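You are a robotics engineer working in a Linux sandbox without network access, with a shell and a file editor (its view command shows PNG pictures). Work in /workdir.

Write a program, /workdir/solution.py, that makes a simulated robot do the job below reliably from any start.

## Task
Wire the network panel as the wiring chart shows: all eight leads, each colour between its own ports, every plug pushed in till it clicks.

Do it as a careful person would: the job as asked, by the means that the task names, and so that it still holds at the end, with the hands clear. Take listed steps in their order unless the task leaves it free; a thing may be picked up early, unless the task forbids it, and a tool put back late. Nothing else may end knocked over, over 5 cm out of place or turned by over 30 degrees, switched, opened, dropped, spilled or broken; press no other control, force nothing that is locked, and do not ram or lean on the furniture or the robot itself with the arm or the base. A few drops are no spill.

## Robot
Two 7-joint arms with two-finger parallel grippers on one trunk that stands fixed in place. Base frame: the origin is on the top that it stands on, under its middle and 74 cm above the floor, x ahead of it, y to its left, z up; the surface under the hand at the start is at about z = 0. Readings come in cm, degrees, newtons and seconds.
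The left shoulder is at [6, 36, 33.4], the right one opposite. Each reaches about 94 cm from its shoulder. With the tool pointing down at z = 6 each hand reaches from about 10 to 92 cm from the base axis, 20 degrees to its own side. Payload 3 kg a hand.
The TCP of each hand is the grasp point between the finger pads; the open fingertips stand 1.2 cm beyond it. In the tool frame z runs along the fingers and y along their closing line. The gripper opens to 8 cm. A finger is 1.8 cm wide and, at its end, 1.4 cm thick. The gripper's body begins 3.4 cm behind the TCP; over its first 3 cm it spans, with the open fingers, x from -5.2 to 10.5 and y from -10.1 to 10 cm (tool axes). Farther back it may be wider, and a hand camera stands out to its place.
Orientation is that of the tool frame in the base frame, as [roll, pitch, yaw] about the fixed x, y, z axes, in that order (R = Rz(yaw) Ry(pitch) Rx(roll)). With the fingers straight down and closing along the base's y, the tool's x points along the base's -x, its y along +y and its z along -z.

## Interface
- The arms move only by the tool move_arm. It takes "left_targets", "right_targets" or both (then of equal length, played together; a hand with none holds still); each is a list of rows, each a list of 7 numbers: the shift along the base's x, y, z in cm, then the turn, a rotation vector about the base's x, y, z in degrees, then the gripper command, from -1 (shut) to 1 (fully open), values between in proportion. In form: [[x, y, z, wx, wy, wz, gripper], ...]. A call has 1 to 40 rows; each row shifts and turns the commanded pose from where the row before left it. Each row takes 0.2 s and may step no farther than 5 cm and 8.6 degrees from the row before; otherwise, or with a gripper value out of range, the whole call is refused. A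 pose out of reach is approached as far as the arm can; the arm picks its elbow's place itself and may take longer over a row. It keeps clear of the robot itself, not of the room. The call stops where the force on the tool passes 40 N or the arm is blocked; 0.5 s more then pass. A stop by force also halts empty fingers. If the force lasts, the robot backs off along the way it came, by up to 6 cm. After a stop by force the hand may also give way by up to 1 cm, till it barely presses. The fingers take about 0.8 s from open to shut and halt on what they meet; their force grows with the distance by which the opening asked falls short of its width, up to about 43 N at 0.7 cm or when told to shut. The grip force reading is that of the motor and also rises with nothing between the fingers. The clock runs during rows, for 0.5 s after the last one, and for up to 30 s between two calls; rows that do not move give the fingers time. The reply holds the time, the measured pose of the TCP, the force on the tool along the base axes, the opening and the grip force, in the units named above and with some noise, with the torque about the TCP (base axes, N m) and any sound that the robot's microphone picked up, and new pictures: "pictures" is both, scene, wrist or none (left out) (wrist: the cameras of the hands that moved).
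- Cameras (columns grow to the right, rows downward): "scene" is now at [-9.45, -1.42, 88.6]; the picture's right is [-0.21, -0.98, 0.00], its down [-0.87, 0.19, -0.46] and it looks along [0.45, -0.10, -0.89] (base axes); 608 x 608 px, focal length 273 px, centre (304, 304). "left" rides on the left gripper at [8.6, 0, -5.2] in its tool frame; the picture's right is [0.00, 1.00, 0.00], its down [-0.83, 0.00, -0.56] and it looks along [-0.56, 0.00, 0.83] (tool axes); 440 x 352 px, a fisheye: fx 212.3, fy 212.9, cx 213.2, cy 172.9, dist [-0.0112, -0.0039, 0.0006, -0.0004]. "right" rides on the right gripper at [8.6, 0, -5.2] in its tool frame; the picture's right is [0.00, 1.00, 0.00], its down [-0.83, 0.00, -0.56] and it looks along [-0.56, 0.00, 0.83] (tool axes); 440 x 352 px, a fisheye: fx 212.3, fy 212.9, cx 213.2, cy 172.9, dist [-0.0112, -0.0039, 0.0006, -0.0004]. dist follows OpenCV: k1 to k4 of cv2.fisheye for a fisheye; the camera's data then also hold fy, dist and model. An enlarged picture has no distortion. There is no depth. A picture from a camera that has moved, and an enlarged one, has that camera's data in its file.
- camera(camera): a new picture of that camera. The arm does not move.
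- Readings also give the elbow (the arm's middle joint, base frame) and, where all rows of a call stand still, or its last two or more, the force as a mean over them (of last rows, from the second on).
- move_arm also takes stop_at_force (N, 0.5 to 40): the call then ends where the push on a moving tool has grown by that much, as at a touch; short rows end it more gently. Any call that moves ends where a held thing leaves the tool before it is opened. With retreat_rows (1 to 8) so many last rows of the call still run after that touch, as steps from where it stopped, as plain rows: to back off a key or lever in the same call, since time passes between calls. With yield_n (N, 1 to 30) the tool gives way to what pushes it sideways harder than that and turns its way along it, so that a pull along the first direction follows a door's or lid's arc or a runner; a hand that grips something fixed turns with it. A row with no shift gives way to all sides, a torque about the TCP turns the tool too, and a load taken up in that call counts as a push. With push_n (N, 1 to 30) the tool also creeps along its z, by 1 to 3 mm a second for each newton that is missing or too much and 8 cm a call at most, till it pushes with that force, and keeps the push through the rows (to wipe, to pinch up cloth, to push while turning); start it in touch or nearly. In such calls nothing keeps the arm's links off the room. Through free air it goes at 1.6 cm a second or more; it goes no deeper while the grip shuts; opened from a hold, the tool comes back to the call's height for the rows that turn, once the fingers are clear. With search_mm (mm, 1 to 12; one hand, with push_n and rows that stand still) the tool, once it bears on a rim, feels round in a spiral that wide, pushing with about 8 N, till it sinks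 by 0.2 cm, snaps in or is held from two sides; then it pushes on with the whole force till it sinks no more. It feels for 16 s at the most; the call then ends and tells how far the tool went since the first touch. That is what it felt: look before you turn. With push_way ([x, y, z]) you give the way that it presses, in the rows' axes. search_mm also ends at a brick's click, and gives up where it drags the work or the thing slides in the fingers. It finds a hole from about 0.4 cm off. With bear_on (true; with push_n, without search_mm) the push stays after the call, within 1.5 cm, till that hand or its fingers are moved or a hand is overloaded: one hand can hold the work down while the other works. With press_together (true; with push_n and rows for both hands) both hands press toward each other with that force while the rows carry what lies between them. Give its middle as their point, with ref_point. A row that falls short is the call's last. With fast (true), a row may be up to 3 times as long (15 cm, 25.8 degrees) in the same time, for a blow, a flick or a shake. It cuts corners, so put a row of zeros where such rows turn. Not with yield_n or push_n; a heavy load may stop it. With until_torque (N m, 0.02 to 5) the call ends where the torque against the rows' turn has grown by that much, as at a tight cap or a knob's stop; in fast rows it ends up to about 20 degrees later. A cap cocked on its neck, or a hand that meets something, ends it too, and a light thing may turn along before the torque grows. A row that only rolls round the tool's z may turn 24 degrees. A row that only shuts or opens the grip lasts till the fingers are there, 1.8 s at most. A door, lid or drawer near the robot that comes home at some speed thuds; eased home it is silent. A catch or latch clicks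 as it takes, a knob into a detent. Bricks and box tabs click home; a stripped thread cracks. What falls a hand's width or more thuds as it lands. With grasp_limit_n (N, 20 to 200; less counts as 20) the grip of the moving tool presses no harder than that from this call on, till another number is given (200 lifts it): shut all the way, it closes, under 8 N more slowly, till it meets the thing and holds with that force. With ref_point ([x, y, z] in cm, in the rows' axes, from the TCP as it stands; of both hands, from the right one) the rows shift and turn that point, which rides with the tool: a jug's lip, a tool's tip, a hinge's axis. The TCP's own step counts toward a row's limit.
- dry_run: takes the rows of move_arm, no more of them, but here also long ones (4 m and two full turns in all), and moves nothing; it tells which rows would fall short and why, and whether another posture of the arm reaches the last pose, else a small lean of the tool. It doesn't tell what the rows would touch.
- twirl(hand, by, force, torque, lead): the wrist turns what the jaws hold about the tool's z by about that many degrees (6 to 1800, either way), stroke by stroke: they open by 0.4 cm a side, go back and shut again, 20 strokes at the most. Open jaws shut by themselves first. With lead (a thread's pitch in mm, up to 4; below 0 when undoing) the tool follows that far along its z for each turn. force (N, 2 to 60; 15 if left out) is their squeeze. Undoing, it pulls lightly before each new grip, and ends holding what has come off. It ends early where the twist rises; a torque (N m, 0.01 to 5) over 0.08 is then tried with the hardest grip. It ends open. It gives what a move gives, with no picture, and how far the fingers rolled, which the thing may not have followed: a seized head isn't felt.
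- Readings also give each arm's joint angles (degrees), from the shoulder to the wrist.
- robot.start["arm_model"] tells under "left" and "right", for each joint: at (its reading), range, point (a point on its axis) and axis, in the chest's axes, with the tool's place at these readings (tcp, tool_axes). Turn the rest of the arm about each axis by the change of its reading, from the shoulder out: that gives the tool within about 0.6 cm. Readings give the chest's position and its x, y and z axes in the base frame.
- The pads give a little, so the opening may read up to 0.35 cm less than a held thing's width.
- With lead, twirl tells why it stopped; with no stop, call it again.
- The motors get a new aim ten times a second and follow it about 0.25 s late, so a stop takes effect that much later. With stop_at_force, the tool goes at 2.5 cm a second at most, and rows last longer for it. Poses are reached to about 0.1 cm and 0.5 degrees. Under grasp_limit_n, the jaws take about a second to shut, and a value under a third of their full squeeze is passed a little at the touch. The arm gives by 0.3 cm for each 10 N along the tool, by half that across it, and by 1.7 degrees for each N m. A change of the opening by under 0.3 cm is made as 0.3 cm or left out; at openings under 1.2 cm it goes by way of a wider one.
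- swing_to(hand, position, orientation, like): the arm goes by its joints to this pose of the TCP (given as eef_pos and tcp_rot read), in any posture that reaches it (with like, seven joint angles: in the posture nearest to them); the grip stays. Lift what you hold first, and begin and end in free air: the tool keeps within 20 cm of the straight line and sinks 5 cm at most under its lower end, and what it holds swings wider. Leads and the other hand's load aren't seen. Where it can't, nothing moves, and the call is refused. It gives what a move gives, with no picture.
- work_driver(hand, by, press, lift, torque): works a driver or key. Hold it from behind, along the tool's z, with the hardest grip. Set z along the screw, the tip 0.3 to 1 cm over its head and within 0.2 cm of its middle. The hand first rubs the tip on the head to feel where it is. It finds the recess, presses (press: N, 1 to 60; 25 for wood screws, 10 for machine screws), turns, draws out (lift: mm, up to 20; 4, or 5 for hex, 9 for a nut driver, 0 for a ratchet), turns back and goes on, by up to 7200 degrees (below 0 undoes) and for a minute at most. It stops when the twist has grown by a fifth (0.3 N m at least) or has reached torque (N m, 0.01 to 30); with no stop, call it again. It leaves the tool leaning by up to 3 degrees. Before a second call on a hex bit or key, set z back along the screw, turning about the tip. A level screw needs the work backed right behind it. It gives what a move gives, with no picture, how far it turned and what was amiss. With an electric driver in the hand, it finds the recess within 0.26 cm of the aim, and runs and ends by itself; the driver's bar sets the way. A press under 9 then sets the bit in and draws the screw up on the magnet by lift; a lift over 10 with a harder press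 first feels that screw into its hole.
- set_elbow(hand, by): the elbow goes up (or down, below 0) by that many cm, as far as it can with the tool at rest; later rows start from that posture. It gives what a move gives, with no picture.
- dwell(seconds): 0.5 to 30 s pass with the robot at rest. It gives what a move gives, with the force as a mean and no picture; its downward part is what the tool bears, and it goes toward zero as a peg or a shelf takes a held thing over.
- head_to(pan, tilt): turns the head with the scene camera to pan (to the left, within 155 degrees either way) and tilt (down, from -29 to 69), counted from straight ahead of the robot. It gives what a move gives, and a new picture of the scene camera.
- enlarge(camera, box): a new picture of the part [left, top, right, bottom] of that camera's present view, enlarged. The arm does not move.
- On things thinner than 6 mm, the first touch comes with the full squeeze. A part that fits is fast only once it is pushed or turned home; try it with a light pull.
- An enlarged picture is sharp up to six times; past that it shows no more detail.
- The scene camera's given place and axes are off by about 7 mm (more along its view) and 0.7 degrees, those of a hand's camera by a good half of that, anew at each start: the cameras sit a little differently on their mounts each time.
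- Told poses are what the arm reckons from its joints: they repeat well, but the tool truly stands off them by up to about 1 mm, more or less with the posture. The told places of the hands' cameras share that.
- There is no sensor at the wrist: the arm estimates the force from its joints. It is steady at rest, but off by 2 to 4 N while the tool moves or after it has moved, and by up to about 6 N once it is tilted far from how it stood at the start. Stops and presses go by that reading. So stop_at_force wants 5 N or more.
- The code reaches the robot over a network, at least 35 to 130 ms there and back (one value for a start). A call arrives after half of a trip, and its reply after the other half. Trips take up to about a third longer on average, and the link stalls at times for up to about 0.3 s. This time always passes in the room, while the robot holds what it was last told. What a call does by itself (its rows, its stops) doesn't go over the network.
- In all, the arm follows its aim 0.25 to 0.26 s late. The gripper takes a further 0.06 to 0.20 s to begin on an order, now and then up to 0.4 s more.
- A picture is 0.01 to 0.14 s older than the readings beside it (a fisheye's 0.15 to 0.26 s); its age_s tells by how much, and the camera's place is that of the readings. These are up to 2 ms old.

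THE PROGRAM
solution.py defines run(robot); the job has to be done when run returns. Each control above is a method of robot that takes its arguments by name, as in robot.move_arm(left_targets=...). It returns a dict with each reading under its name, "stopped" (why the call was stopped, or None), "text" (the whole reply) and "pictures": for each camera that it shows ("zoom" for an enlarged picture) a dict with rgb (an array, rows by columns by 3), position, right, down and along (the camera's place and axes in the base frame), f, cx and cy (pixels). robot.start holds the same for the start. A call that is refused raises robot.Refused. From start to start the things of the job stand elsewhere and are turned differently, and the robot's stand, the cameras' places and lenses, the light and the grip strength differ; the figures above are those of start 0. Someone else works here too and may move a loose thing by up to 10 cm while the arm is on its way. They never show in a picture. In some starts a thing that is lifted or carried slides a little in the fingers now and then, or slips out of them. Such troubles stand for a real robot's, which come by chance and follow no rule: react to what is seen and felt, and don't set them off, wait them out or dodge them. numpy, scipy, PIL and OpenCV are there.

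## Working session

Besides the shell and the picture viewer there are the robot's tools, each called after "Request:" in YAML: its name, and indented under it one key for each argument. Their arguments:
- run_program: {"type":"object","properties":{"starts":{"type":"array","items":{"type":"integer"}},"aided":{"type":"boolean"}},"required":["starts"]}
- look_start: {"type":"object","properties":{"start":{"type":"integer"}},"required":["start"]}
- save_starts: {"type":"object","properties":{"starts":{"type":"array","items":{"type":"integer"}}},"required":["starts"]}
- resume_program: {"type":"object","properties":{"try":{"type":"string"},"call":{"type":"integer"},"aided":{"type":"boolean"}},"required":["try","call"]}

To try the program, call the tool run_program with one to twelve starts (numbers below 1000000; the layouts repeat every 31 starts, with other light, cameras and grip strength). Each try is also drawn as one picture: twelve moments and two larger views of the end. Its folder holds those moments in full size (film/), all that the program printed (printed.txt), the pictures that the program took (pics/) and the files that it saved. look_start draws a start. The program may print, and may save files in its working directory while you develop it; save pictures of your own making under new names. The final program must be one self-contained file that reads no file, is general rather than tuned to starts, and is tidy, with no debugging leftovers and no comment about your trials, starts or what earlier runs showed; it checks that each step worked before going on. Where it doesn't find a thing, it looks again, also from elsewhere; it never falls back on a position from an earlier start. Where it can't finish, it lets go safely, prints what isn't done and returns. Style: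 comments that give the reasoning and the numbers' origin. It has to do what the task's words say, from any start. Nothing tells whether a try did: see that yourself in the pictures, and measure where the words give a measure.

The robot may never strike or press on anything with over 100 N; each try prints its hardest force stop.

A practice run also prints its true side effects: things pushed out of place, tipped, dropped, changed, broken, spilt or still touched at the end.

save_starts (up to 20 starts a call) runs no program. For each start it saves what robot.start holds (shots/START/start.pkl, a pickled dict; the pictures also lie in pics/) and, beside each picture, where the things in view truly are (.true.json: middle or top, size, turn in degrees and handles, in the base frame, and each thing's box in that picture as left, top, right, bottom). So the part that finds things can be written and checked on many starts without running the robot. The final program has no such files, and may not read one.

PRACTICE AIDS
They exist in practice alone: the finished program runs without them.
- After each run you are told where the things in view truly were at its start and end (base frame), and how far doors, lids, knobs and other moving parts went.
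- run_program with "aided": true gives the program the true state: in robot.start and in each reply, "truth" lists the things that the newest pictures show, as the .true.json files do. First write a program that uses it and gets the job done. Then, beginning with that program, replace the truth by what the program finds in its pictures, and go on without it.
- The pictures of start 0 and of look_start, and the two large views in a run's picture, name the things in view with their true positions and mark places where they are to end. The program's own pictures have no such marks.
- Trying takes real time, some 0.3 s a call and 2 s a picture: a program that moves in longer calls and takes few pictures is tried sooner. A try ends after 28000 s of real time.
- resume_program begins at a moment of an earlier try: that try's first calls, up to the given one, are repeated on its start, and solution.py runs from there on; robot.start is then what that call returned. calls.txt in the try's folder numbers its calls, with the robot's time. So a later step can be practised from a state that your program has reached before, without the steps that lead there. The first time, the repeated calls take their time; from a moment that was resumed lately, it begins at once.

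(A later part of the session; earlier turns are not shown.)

```bash
cd /workdir && ls && ls src tmp && cat mk && wc -l src/*.py
```

```text
mk
pics
runs
shots
solution.py
src
start0
tmp
src:
a_base.py
b_panel.py
c_plug.py
d_table.py
e_job.py
x0.py
x1.py
x2.py
x3.py
x4.py
x5.py
x6.py
x9.py

tmp:
a.png
b.png
ba.py
ba0.pkl
base.py
dev.py
e012.pkl
geo.py
inhand.pkl
lib.py
m.py
m0.png
m1.png
mont.py
panels.npy
pf.py
pl.py
t1.py
t10.py
t11.py
t12.py
t13.py
t14.py
t2.py
t3.py
t4.py
t5.py
t6.py
t7.py
t8.py
t9.py
tile.py
#!/bin/sh
cd /workdir
if [ "$1" = final ]; then cat src/[a-w]_*.py > solution.py; else cat src/[a-w]_*.py src/x9.py $@ > solution.py; fi
python -m pyflakes solution.py 2>/dev/null; python -c "import ast;ast.parse(open('solution.py').read())"
  244 src/a_base.py
  118 src/b_panel.py
  185 src/c_plug.py
   60 src/d_table.py
  513 src/e_job.py
   36 src/x0.py
   58 src/x1.py
   85 src/x2.py
   22 src/x3.py
   22 src/x4.py
    1 src/x5.py
    8 src/x6.py
  103 src/x9.py
 1455 total
```

```bash
cd /workdir && cat src/a_base.py src/b_panel.py
```

```text
"""Wire the network panel."""
import cv2
import numpy as np
from scipy.optimize import least_squares
from scipy.spatial.transform import Rotation

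HANDS = ("left", "right")
SIDE = {"left": 1, "right": -1}
OTHER = {"left": "right", "right": "left"}
UP = np.array([0.0, 0.0, 1.0])

# The panel, in its own frame: origin at the router's POWER port, u toward the
# rear, v to the left. All lengths in this file are in cm.
TOP = 3.4  # height of the devices' tops, which the ports are flush with
PORTS = {
    "MODEM LAN": (11.2, 16.5, "lan"), "MODEM POWER": (11.2, 12.7, "power"),
    "SUPPLY A": (11.2, 5.4, "power"), "SUPPLY B": (11.2, 1.8, "power"),
    "SUPPLY C": (11.2, -1.8, "power"), "SUPPLY D": (11.2, -5.4, "power"),
    "DOORBELL POWER": (11.2, -12.7, "power"), "DOORBELL LAN": (11.2, -16.5, "lan"),
    "THERMOSTAT USB": (0, 14.8, "usb"), "ROUTER USB": (0, 6.8, "usb"),
    "ROUTER WAN": (0, 3.4, "lan"), "ROUTER POWER": (0, 0, "power"),
    "ROUTER LAN 1": (0, -3.4, "lan"), "ROUTER LAN 2": (0, -6.8, "lan"),
    "LOCK HUB POWER": (0, -12.9, "power"), "LOCK HUB LAN": (0, -16.7, "lan"),
}
# The devices' tops: u from, u to, v from, v to, brightness (1 is white).
DEVICES = [(6.0, 14.1, 10.3, 18.9, 0.15), (6.0, 14.1, -7.9, 7.9, 0.5), (6.0, 14.1, -18.9, -10.3, 1.0),
           (-5.0, 3.0, 10.7, 18.9, 1.0), (-5.0, 3.0, -8.9, 8.9, 0.15), (-5.0, 3.0, -18.9, -10.7, 0.25)]


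# ---------------------------------------------------------------- geometry

def turn(vector):
    """The rotation matrix of a rotation vector in degrees."""
    return cv2.Rodrigues(np.radians(np.asarray(vector, float)))[0]


def turn_between(a, b):
    """The rotation vector in degrees, about the base's axes, that takes frame a to frame b."""
    return np.degrees(Rotation.from_matrix(b @ a.T).as_rotvec())


def about_z(degrees):
    return turn([0, 0, degrees])


def unit(v):
    return v / np.linalg.norm(v)


def wrap(degrees, period=360):
    return (degrees + period / 2) % period - period / 2


def heading_of(v):
    return np.degrees(np.arctan2(v[1], v[0]))


def tool_frame(heading, lean=0.0):
    """Fingers down, the camera on the side of `heading`, the wrist leaning that way by `lean`."""
    return about_z(heading) @ turn([0, lean, 0]) @ np.diag([1.0, -1.0, -1.0])


class Pose:
    """A rigid frame: origin p, axes in the columns of R."""

    def __init__(self, p, R):
        self.p, self.R = np.array(p, float), np.array(R, float)

    def __matmul__(self, other):
        return Pose(self.p + self.R @ other.p, self.R @ other.R)

    def inverse(self):
        return Pose(-self.R.T @ self.p, self.R.T)

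    def outward(self, points):
        return np.asarray(points, float) @ self.R.T + self.p

    def inward(self, points):
        return (np.asarray(points, float) - self.p) @ self.R

    def shifted(self, by):
        return Pose(self.p + by, self.R)

    def nudged(self, x):
        """Shifted by x[:3] and turned by x[3:] (degrees), both in its own axes."""
        return self @ Pose(x[:3], turn(x[3:6]))


class View:
    """An undistorted picture and the camera that took it."""

    def __init__(self, picture, gains=1.0):
        self.rgb = np.uint8(np.minimum(picture["rgb"] * gains + 0.5, 255))
        self.f, self.centre = picture["f"], np.array([picture["cx"], picture["cy"]], float)
        self.camera = self.told = camera_of(picture)

    def project(self, points):
        q = self.camera.inward(points)
        return self.centre + self.f * q[..., :2] / np.maximum(q[..., 2:], 1e-3)

    def ray(self, pixel):
        return unit(self.camera.R @ np.append((pixel - self.centre) / self.f, 1.0))

    def holds(self, pixels, margin=0):
        return ((pixels >= margin) & (pixels <= np.array(self.rgb.shape[1::-1]) - 1 - margin)).all(-1)

    def sample(self, image, points):
        uv = self.project(points).astype(np.float32)
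        return cv2.remap(image, uv[..., 0], uv[..., 1], cv2.INTER_LINEAR, borderMode=cv2.BORDER_CONSTANT)


def camera_of(picture):
    axes = np.column_stack([picture["right"], picture["down"], picture["along"]])
    return Pose(picture["position"], Rotation.from_matrix(axes).as_matrix())


def level_grid(frame, u_range, v_range, per_cm):
    """Points on a frame's u-v plane, laid out as the pixels of a picture (rows: u, columns: v)."""
    u, v = (np.arange(round(a * per_cm), round(b * per_cm) + 1) / per_cm for a, b in (u_range, v_range))
    u, v = np.meshgrid(u, v, indexing="ij")
    return frame.outward(np.dstack([u, v, 0 * u]))


# ---------------------------------------------------------------- the robot

def eased(rows):
    """The rows with each shift spread over a second: a hanging lead's period, so that it is not set swinging."""
    out = np.pad(np.array(rows), ((2, 2), (0, 0)))
    out[:, :3] = np.column_stack([np.convolve(shifts, np.ones(5) / 5) for shifts in np.array(rows).T[:3]])
    out[:, 6] = rows[0][6]
    return out.tolist()


class Rig:
    """The robot, with absolute poses and calibrated hand cameras."""

    def __init__(self, robot):
        self.robot, self.reply = robot, robot.start
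        pictures = robot.start["pictures"]
        self.lens = {name: pictures[name] for name in HANDS + ("scene",)}
        self.mount = {h: self.pose(h).inverse() @ camera_of(pictures[h]) for h in HANDS}
        self.camera_error = {name: np.zeros(6) for name in self.lens}
        self.gains = {name: np.ones(3) for name in self.lens}  # of red, green and blue, to undo the colour cast
        self.opening = {h: self.width(h) for h in HANDS}  # as last commanded
        self.aim = {h: self.pose(h) for h in HANDS}  # likewise: rows count from there, not from the reading
        self.posture, self.sounds = {}, []

    def pose(self, hand):
        angles = self.reply[hand + "_tcp_rot"]
        return Pose(self.reply[hand + "_eef_pos"], Rotation.from_euler("xyz", angles, degrees=True).as_matrix())

    def width(self, hand):
        return self.reply[hand + "_opening"]

    def call(self, control, **arguments):
        reply = getattr(self.robot, control)(**arguments)
        self.reply = {**self.reply, **reply}
        self.sounds += [line for line in reply["text"].splitlines() if line.startswith("heard")]
        return reply

    def rows(self, paths, step=4.5, turn_step=8.0):
        """Rows of move_arm that lead the hands through their lists of poses, in step with each other."""
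        rows = {h: [] for h in paths}
        at = dict(self.aim)
        for goals in zip(*paths.values()):
            legs = {h: np.append(g.p - at[h].p, turn_between(at[h].R, g.R)) for h, g in zip(paths, goals)}
            count = 1 + int(max(max(np.linalg.norm(d[:3]) / step, np.linalg.norm(d[3:]) / turn_step)
                                for d in legs.values()))
            for h, goal in zip(paths, goals):
                rows[h] += [[*map(float, legs[h] / count), self.opening[h] / 4 - 1]] * count
                at[h] = goal
        return rows

    def still(self, hand, count):
        return [[0.0] * 6 + [self.opening[hand] / 4 - 1]] * count

    def move(self, paths, step=4.5, gently=False, **options):
        """Plays the paths; tells whether the hands arrived (an arm out of reach falls short silently)."""
        rows = {h: (eased(r) if gently else r) + self.still(h, 1) for h, r in self.rows(paths, step).items()}
        for first in range(0, len(next(iter(rows.values()))), 40):
            if self.call("move_arm", **{h + "_targets": r[first:first + 40] for h, r in rows.items()},
                         **options)["stopped"]:
                self.aim.update({h: self.pose(h) for h in paths})
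                return False
        arrived = {h: self.is_at(h, path[-1]) for h, path in paths.items()}
        self.aim.update({h: path[-1] if arrived[h] else self.pose(h) for h, path in paths.items()})
        return all(arrived.values())

    def is_at(self, hand, goal, cm=0.5, degrees=2.5):
        now = self.pose(hand)
        return np.linalg.norm(now.p - goal.p) < cm and np.linalg.norm(turn_between(now.R, goal.R)) < degrees

    def reaches(self, paths):
        rows = self.rows(paths, step=400, turn_step=179)
        return "short" not in self.robot.dry_run(**{h + "_targets": r for h, r in rows.items()})["text"]

    def restore_posture(self, hand, pose):
        """Brings the arm to this pose with its joints as they first stood there; the elbows drift with use."""
        joints = np.array(self.reply[hand + "_joint angles"])
        if self.is_at(hand, pose) and abs(joints - self.posture.setdefault(hand, joints)).max() < 20:
            return
        like = {"like": [float(a) for a in self.posture[hand]]} if hand in self.posture else {}
        angles = Rotation.from_matrix(pose.R).as_euler("xyz", degrees=True)
        try:
            self.call("swing_to", hand=hand, position=pose.p.tolist(), orientation=angles.tolist(), **like)
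        except self.robot.Refused:
            return
        self.aim[hand] = pose if self.is_at(hand, pose) else self.pose(hand)

    def grip(self, hand, opening):
        self.opening[hand] = opening
        self.call("move_arm", **{hand + "_targets": self.still(hand, 3)})
        return self.width(hand)

    def press(self, hand, way, force, rows, **options):
        self.call("move_arm", **{hand + "_targets": self.still(hand, rows)},
                  push_n=force, push_way=[float(c) for c in way], **options)
        self.aim[hand] = self.pose(hand)

    def look(self, name, point, radius):
        """An enlarged picture of the ball of that radius around a point."""
        lens = self.lens[name]
        camera = camera_of(lens) if name == "scene" else self.pose(name) @ self.mount[name]
        q = camera.nudged(self.camera_error[name]).inward(point)
        if name == "scene":
            offset, half = q[:2] / q[2], radius / q[2]
        else:  # a fisheye's picture is proportional to the angle off its axis
            off_axis = max(np.hypot(q[0], q[1]), 1e-6)
            offset = q[:2] / off_axis * np.arctan2(off_axis, q[2])
            half = np.arctan(radius / np.linalg.norm(q))
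        size = np.array(lens["rgb"].shape[1::-1])
        half = min(half * lens["f"], size.min() / 2)
        middle = np.clip([lens["cx"], lens["cy"]] + offset * lens["f"], half, size - half)
        box = [int(round(c)) for c in (*(middle - half), *(middle + half))]
        view = View(self.call("enlarge", camera=name, box=box)["pictures"]["zoom"], self.gains[name])
        view.camera = view.told.nudged(self.camera_error[name])
        return view

    def heard(self, sound):
        return any(sound in line for line in self.sounds)

    def aimed_at(self, hand, point, distance, R):
        """The hand's pose, turned as R, that has the point on its camera's axis."""
        return Pose(point - R @ self.mount[hand].outward([0, 0, distance]), R)


# ---------------------------------------------------------------- finding the panel

PORT_PX = 25  # pixels to the cm at which ports are matched


def find_panel(view):
    """The panel's frame, good to about a centimetre, by the pattern of its light and dark devices."""
    per_cm, middle = 3, np.array([4.5, 0, 0])
    grid = level_grid(Pose([0, 0, TOP], np.eye(3)), (0, 75), (-60, 60), per_cm)
    rgb = view.sample(view.rgb, grid).astype(np.float32)
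    # Two channels: log brightness, and redness, which sets the wooden table apart.
    seen = np.dstack([np.log(rgb.mean(2) + 20), 5 * (rgb[..., 0] - rgb[..., 2]) / (rgb.sum(2) + 30)])
    best_score, best = 0.5, None
    for yaw in range(-30, 31):
        u, v, _ = level_grid(Pose(middle, about_z(-yaw)), (-16, 16), (-24, 24), per_cm).transpose(2, 0, 1)
        pattern = np.full(u.shape + (2,), (np.log(112), 1.0), np.float32)
        for u0, u1, v0, v1, brightness in [(-6.5, 14.3, -19.4, 19.4, 0.65)] + DEVICES:
            pattern[(u > u0) & (u < u1) & (v > v0) & (v < v1)] = (np.log(230 * brightness + 20), 0)
        _, score, _, (column, row) = cv2.minMaxLoc(cv2.matchTemplate(seen, pattern, cv2.TM_CCOEFF_NORMED))
        if score > best_score:
            centre = grid[row + 16 * per_cm, column + 24 * per_cm]
            best_score, best = score, Pose(centre - about_z(yaw) @ middle, about_z(yaw))
    return best


def colour_gains(views, panel):
    """Gains for red, green and blue that make the supply's top, which is grey, look grey."""
    grid = level_grid(panel, (7, 13), (-7, 7), 3)
    pixels = np.vstack([view.sample(view.rgb, grid)[view.holds(view.project(grid), 2)] for view in views])
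    if len(pixels) == 0:
        return np.ones(3)
    shares = np.median((pixels + 1.0) / (pixels + 1.0).mean(1, keepdims=True), axis=0)
    return 1 / shares


def port_frame(panel, name):
    return panel @ Pose([*PORTS[name][:2], 0], np.eye(3))


def port_pattern(kind):
    """A port's two bright outlines, and a mask of the dark frame that they bound."""
    u, v, _ = level_grid(Pose(np.zeros(3), np.eye(3)), (-1.2, 1.2), (-1.2, 1.2), PORT_PX).transpose(2, 0, 1)

    def box(along_u, along_v):
        return np.maximum(abs(u) - along_u / 2, abs(v) - along_v / 2)
    outer = box(1.8, 2.1)
    inner = {"lan": box(1.05, 1.4), "usb": box(0.68, 1.45), "power": np.hypot(u, v) - 0.38}[kind]
    lines = np.exp(-(outer / 0.07) ** 2) + np.exp(-(inner / 0.07) ** 2)
    return lines.astype(np.float32), ((outer < 0.06) & (inner > -0.06)).astype(np.float32)


def port_scores(view, panel, name, reach):
    """How well a port's pattern fits at each shift within `reach` of where the panel's frame puts it."""
    frame, span = port_frame(panel, name), (-1.2 - reach, 1.2 + reach)
    if not view.holds(view.project(level_grid(frame, (-1, 1), (-1, 1), 1))).all():
        return None
    patch = view.sample(cv2.cvtColor(view.rgb, cv2.COLOR_RGB2GRAY), level_grid(frame, span, span, PORT_PX))
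    lines, mask = port_pattern(PORTS[name][2])
    scores = cv2.matchTemplate(patch.astype(np.float32), lines, cv2.TM_CCOEFF_NORMED, mask=mask)
    return np.where(abs(scores) <= 1, scores, 0)


def find_port(view, panel, name, reach):
    """The pixel of a port's middle, or None."""
    scores = port_scores(view, panel, name, reach)
    if scores is None:
        return None
    _, best, _, (j, i) = cv2.minMaxLoc(scores)
    if best < 0.55 or not (0 < i < len(scores) - 1 and 0 < j < len(scores) - 1):
        return None

    def summit(a, b, c):
        return 0.5 * (a - c) / (a - 2 * b + c - 1e-9)
    peak = np.array([i + summit(*scores[i - 1:i + 2, j]), j + summit(*scores[i, j - 1:j + 2])])
    return view.project(port_frame(panel, name).outward([*(peak - (len(scores) - 1) / 2) / PORT_PX, 0]))


def recentre(views, panel):
    """Shifts the panel's frame to where all its ports fit at once; the scene camera is off by up to 3 cm."""
    maps = [port_scores(view, panel, name, 4.4) for view in views for name in PORTS]
    slack = np.ones((PORT_PX, PORT_PX))  # the hand camera is not yet calibrated either
    votes = [cv2.dilate(np.maximum(m - 0.4, 0), slack) for m in maps if m is not None]
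    if not votes:
        return panel
    total = cv2.GaussianBlur(sum(votes), (0, 0), PORT_PX / 4)
    j, i = cv2.minMaxLoc(total)[3]
    return panel @ Pose([*(np.array([i, j]) - (len(total) - 1) / 2) / PORT_PX, 0], np.eye(3))


def adjust(views, panel):
    """The camera's error on its mount and the panel's frame that explain the ports in all views.

    Returns them with the number of ports that agree to 0.1 cm. The priors are the
    stated errors of the mount (0.4 cm, 0.4 degrees) against 0.03 cm for a sighting."""
    x, panel = np.zeros(10), recentre(views, panel)

    def apply(x):
        for view in views:
            view.camera = view.told.nudged(x[:6])
        return panel.nudged([*x[6:9], 0, 0, x[9]])

    def misses(x):
        frame = apply(x)
        out = []
        for view, name, pixel in sightings:
            point = port_frame(frame, name).p
            out += list((view.project(point) - pixel) / view.f * np.linalg.norm(point - view.camera.p))
        return np.concatenate([out, x[:6] * 0.03 / 0.4, [x[8] * 0.3], x[[6, 7, 9]] * 0.003])

    for reach in (1.6, 0.8, 0.4):
        frame = apply(x)
        sightings = [(view, name, find_port(view, frame, name, reach)) for view in views for name in PORTS]
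        sightings = [s for s in sightings if s[2] is not None]
        x = least_squares(misses, x, loss="cauchy", f_scale=reach / 4).x
    agreeing = int((np.hypot(*misses(x)[:2 * len(sightings)].reshape(-1, 2).T) < 0.1).sum())
    return x[:6], apply(x), agreeing
```

```bash
cd /workdir && cat src/c_plug.py src/d_table.py
```

```text
# ---------------------------------------------------------------- seeing plugs

# A plug's frame: origin in the middle of the body's front face, z toward the tip,
# y between the faces that are gripped. Sizes: the body's (x, y), then the metal tip's (x, y, length).
BODY_LENGTH, BOOT_LENGTH = 2.6, 0.9
PLUGS = {"lan": ((1.3, 1.5), (0.8, 1.17, 1.3)),
         "lan across": ((1.5, 1.3), (1.17, 0.8, 1.3)),  # the same plug, held by its broad faces
         "usb": ((1.0, 1.6), (0.45, 1.2, 0.9)),
         "power": ((1.2, 1.2), (0.55, 0.55, 0.95))}
KIND = {"white": "usb", "yellow": "lan", "green": "lan", "blue": "lan", "black": "power"}


def plug_parts(kind):
    """The corners of three convex solids: body, boot and tip."""
    def ring(x, y, z, radius):  # a rectangle with rounded corners; a circle where they meet
        a = np.radians(np.arange(7.5, 360, 15))
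        c, s = np.cos(a), np.sin(a)
        return np.column_stack([np.sign(c) * (x / 2 - radius) + radius * c,
                                np.sign(s) * (y / 2 - radius) + radius * s, 0 * a + z])

    def section(x, y, z, inset, radius):
        x, y = x - 2 * inset, y - 2 * inset
        return ring(x, y, z, x / 2 if kind == "power" else max(radius - inset, 0.005))
    (x, y), (tip_x, tip_y, tip_z) = PLUGS[kind]
    fillet = [(0, 0.1), (0.03, 0.03), (0.1, 0)]
    body = [section(x, y, z, inset, 0.1) for d, inset in fillet for z in (-d, d - BODY_LENGTH)]
    boot = [ring(0.75, 0.75, -BODY_LENGTH, 0.375), ring(0.5, 0.5, -BODY_LENGTH - BOOT_LENGTH, 0.25)]
    tip = [section(tip_x, tip_y, z, inset, 0) for z, inset in ((0, 0), (tip_z - 0.2, 0), (tip_z, 0.08))]
    return [np.vstack(part) for part in (body, boot, tip)]


PARTS = {kind: plug_parts(kind) for kind in PLUGS}


def likeness(rgb, colour):
    """From 0 to 1, how much each pixel looks like a lead of that colour rather than the wooden table."""
    r, g, b = cv2.GaussianBlur(rgb.astype(np.float32), (0, 0), 0.8).transpose(2, 0, 1)
    total = r + g + b + 25
    level = total / np.percentile(total, 65)  # the cameras set their exposure anew for each picture

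    def ramp(value, low, high):
        return np.clip((value - low) / (high - low), 0, 1)
    if colour == "yellow":
        return ramp((np.minimum(r, g) - b) / total, 0.16, 0.26)
    if colour == "green":
        return ramp((g - np.maximum(r, b)) / total, 0.03, 0.18)
    if colour == "blue":
        return ramp((b - np.maximum(r, g)) / total, 0.05, 0.22)
    if colour == "white":
        return ramp((np.maximum(r, g) - b) / total, 0.17, 0.08) * ramp((b - r) / total, 0.2, 0.1) * ramp(level, 0.6, 0.9)
    return ramp(level, 0.7, 0.4) * ramp((np.maximum(g, b) - r) / total, 0.2, 0.1)


def hull_of(view, points):
    """The points' outline in a view: their indices in order, and their pixels."""
    pixels = view.project(points).astype(np.float32)
    order = cv2.convexHull(pixels, returnPoints=False).ravel()
    return order, pixels[order]


def is_inside(polygon, pixels, margin):
    """Which pixels lie in a convex outline (as from hull_of), or within `margin` of it."""
    along = np.roll(polygon, -1, 0) - polygon
    outward = np.column_stack([along[:, 1], -along[:, 0]]) / (np.linalg.norm(along, axis=1)[:, None] + 1e-9)
    return (((pixels[:, None] - polygon) * outward).sum(2) < margin).all(1)


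def outline(view, kind, plug):
    """Points on a plug's silhouette (in its frame), their outward normals in the view, and which are the tip's."""
    hulls = [hull_of(view, plug.outward(part)) for part in PARTS[kind]]
    per_cm = view.f / np.linalg.norm(plug.p - view.camera.p)
    points, normals, on_tip = [], [], []
    for index, (part, (order, polygon)) in enumerate(zip(PARTS[kind], hulls)):
        along = np.roll(polygon, -1, 0) - polygon
        lengths = np.linalg.norm(along, axis=1) + 1e-9
        ends = np.cumsum(lengths)
        at = np.arange(0, ends[-1], 0.1 * per_cm)
        edge = np.searchsorted(ends, at)
        share = (1 - (ends[edge] - at) / lengths[edge])[:, None]
        corners = part[order]
        p = corners[edge] * (1 - share) + np.roll(corners, -1, 0)[edge] * share
        # Body and boot have one colour, and the body hides the tip's root.
        keep = ~is_inside(hulls[1 if index == 0 else 0][1], view.project(plug.outward(p)), 0.08 * per_cm)
        if index == 1:
            keep &= p[:, 2] > 0.05 - BODY_LENGTH - BOOT_LENGTH  # the cord goes on from there
        points.append(p[keep])
        normals.append((np.column_stack([along[:, 1], -along[:, 0]]) / lengths[:, None])[edge][keep])
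        on_tip.append(np.full(keep.sum(), index == 2))
    return np.vstack(points), np.vstack(normals), np.concatenate(on_tip)


class Sight:
    """A view, prepared for fitting a plug of one colour."""

    def __init__(self, view, colour, kind):
        self.view, self.kind = view, kind
        self.like = likeness(view.rgb, colour)
        # The square root evens out the contrast between dark and bright parts.
        self.tone = np.sqrt(cv2.GaussianBlur(view.rgb.astype(np.float32), (0, 0), 0.8) / 255)

    def edges(self, plug, reach):
        """Seeks the plug's edge across its predicted outline, up to `reach` either way.

        Returns the outline's points, normals, the pixels found, their weights and the pixels per cm."""
        points, normals, on_tip = outline(self.view, self.kind, plug)
        pixels = self.view.project(plug.outward(points))
        per_cm = self.view.f / np.linalg.norm(plug.p - self.view.camera.p)
        stride = max(reach * per_cm / 10, 0.35)
        steps = np.arange(-16, 17) * stride
        uv = (pixels[:, None] + normals[:, None] * steps[:, None]).astype(np.float32)
        like, tone = (cv2.remap(image, uv[..., 0], uv[..., 1], cv2.INTER_LINEAR, borderMode=cv2.BORDER_REPLICATE)
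                      for image in (self.like, self.tone))

        def drop(profile, width):  # the mean of `width` samples inside less that of as many outside
            return sum(profile[:, 5 - k:28 - k] - profile[:, 5 + k:28 + k] for k in range(1, width + 1)) / width
        contrast = np.linalg.norm(drop(tone, 2), axis=2)
        # An edge counts in full where the plug's colour ends at it. The metal tip mirrors
        # its surroundings, so its edges are taken by contrast alone, and only from close by.
        leaving = np.clip(drop(like, 5), 0, 1)
        trust = np.where(on_tip[:, None], 0.3 * (reach < 0.1), leaving + 0.15 * (reach < 0.1))
        strength = contrast * trust * np.exp(-0.5 * (np.arange(-11, 12) / 10) ** 2)
        best, row = strength[:, 1:-1].argmax(1) + 1, np.arange(len(points))
        a, b, c = (contrast[row, best + k] for k in (-1, 0, 1))
        shift = (best - 11 + np.clip(0.5 * (a - c) / np.minimum(a - 2 * b + c, -1e-6), -1, 1)) * stride
        weights = np.minimum(strength[row, best] / 0.06, 1) * self.view.holds(pixels, 3)
        return points, normals, pixels + normals * shift[:, None], weights, per_cm, on_tip


def fit_plug(sights, guess, spread, reaches=(0.4, 0.25, 0.15, 0.08, 0.05)):
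    """Moves a plug's frame till its outline lies on the edges in all views.

    `spread` tells how far the guess may be off: three shifts and three turns in its own axes.
    Returns the frame, and the share of the outline of body and boot that lies on an edge."""
    x = np.zeros(6)
    for reach in reaches:
        found = [(s.view, *s.edges(guess.nudged(x), reach)) for s in sights]

        def misses(x):
            plug = guess.nudged(x)
            return np.concatenate([((view.project(plug.outward(points)) - pixels) * normals).sum(1) / per_cm
                                   for view, points, normals, pixels, _, per_cm, _ in found])
        weights = np.concatenate([f[4] for f in found])
        scale = reach / 3
        for _ in range(3):  # Gauss-Newton steps that give less weight to stray edges
            miss = misses(x)
            slopes = np.column_stack([(misses(x + d) - miss) / 0.01 for d in 0.01 * np.eye(6)])
            w = weights / (1 + (miss / scale) ** 2) / (3 * scale) ** 2
            prior = 1 / np.square(spread)
            x = x - np.linalg.solve(slopes.T * w @ slopes + np.diag(prior), slopes.T @ (w * miss) + prior * x)
    coloured = ~np.concatenate([f[6] for f in found])
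    return guess.nudged(x), float((weights * np.exp(-(misses(x) / 0.035) ** 2))[coloured].mean())


def locate_plug(sights, guess, half_sizes, pitch=0.2):
    """The shift of a plug's frame, within a box along the base's axes, that suits all views best."""
    axes = [np.arange(-h, h + 1e-6, pitch) for h in half_sizes]
    shifts = np.stack(np.meshgrid(*axes, indexing="ij"), -1).reshape(len(axes[0]), -1, 3)
    total = 0
    for sight in sights:
        view = sight.view
        per_cm = view.f / np.linalg.norm(guess.p - view.camera.p)
        half = int(4.3 * per_cm)
        origin = view.project(guess.p) - half
        body, boot = (cv2.fillConvexPoly(np.zeros((2 * half + 1,) * 2, np.float32),
                                         np.int32(hull_of(view, guess.outward(part))[1] - origin + 0.5), 1)
                      for part in PARTS[sight.kind][:2])
        inside = np.maximum(body, boot)
        around = cv2.dilate(body, np.ones((int(0.4 * per_cm) * 2 + 1,) * 2)) * (1 - inside)
        scores = cv2.filter2D(sight.like, -1, inside / inside.sum() - around / around.sum(),
                              borderType=cv2.BORDER_CONSTANT)
        total = total + view.sample(scores, guess.p + shifts)
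    best = np.unravel_index(total.argmax(), total.shape)
    return guess.shifted(shifts[best]), float(total[best]) / len(sights)


def cord_side(sights, plug):
    """To which side along a plug's y its cord first bends: the cords keep their waves, 1.1 cm out at 3 cm from the boot."""
    above = np.arange(4.6, 6.3, 0.2)

    def on_cord(side, x):
        points = plug.outward(np.column_stack([x + 0 * above, side * 1.15 * np.sin((above - 3.6) * 0.58), -above]))
        return np.min([sight.view.sample(sight.like, points[None]) for sight in sights], axis=0).mean()
    return max((1, -1), key=lambda side: max(on_cord(side, x) for x in (-0.6, -0.3, 0, 0.3)))


# ---------------------------------------------------------------- seeing what lies on the table

CORD = 0.45  # a cord's thickness


def find_chart(view, panel):
    """The frame of the chart's foot and half its width: the large pale sheet behind the panel."""
    per_cm = 3
    grid = level_grid(Pose(panel.p * [1, 1, 0], panel.R), (17, 50), (-45, 45), per_cm)
    blue = cv2.blur(view.sample(view.rgb, grid)[..., 2], (3, 3))
    pale = np.uint8(blue > 1.7 * np.percentile(blue, 25))  # paper has over twice the blue of the wood
    # Opening removes white leads (under 2 cm wide) once closing has filled in the print.
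    pale = cv2.morphologyEx(pale, cv2.MORPH_CLOSE, np.ones((4, 4)))
    pale = cv2.morphologyEx(pale, cv2.MORPH_OPEN, np.ones((3, 4 * per_cm)))
    count, labels, stats, _ = cv2.connectedComponentsWithStats(pale)
    if count < 2:
        return None
    sheet = labels == 1 + stats[1:, cv2.CC_STAT_AREA].argmax()
    columns = np.flatnonzero(sheet.any(0))
    edge = grid[sheet.argmax(0)[columns], columns]
    left, right = (np.median(part, axis=0) for part in np.array_split(edge, 4)[2:0:-1])
    frame = Pose(left, about_z(heading_of(left - right) - 90))
    behind, across, _ = frame.inward(edge).T
    ends = across[abs(behind) < 2]
    # A wooden lip hides the sheet's foot, which lies 1 cm before the edge that shows.
    return frame.nudged([-1.0, (ends.max() + ends.min()) / 2, 0, 0, 0, 0]), np.ptp(ends) / 2


def stencil(kind, heading, per_cm):
    """Weights that give about 1 on a plug lying with its tip toward `heading`; with no kind, on a stretch of cord."""
    along, across, _ = level_grid(Pose(np.zeros(3), about_z(-heading)), (-4, 4), (-4, 4), per_cm).transpose(2, 0, 1)

    def patch(rear, front, inner, outer):
        mask = (along >= rear) & (along <= front) & (abs(across) >= inner) & (abs(across) <= outer)
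        return (mask / mask.sum()).astype(np.float32)
    if kind is None:  # the fingers need the room on both sides
        return patch(-1.2, 1.2, 0, CORD / 2) - 2 * patch(-1.2, 1.2, 0.5, 2.2)
    half, front = PLUGS[kind][0][1] / 2, BODY_LENGTH / 2
    # A cord fills the middle of a body's place but not its sides; boot and cord tell the rear from the tip.
    body = patch(-front, front, half / 3, half) - 1.6 * patch(-front - 1.2, front, half + 0.2, half + 0.7)
    return 0.8 * body + 0.2 * (patch(-3.2, -front, 0, CORD / 2) - patch(front + 0.8, 3.6, 0, 0.4))


def lying_spots(view, colour, kind, grid, allowed):
    """Where on a level grid a plug (or, with no kind, a cord) of that colour lies, best first.

    Each spot is (score, pose), with the pose's x along the plug toward its tip."""
    per_cm = round(1 / np.linalg.norm(grid[1, 0] - grid[0, 0]))
    like = view.sample(likeness(view.rgb, colour), grid)
    headings = np.arange(-180, 180, 6) if kind else np.arange(-90, 90, 6)
    scores = np.array([cv2.filter2D(like, -1, stencil(kind, h, per_cm), borderType=cv2.BORDER_REPLICATE)
                       for h in headings])
    best, spots = scores.max(0) * allowed, []
    while len(spots) < 24 and best.max() > 0.3:
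        i, j = np.unravel_index(best.argmax(), best.shape)
        spots.append((float(best[i, j]), Pose(grid[i, j], about_z(headings[scores[:, i, j].argmax()]))))
        best[np.linalg.norm(grid - grid[i, j], axis=2) < 2.4] = 0
    return spots
```

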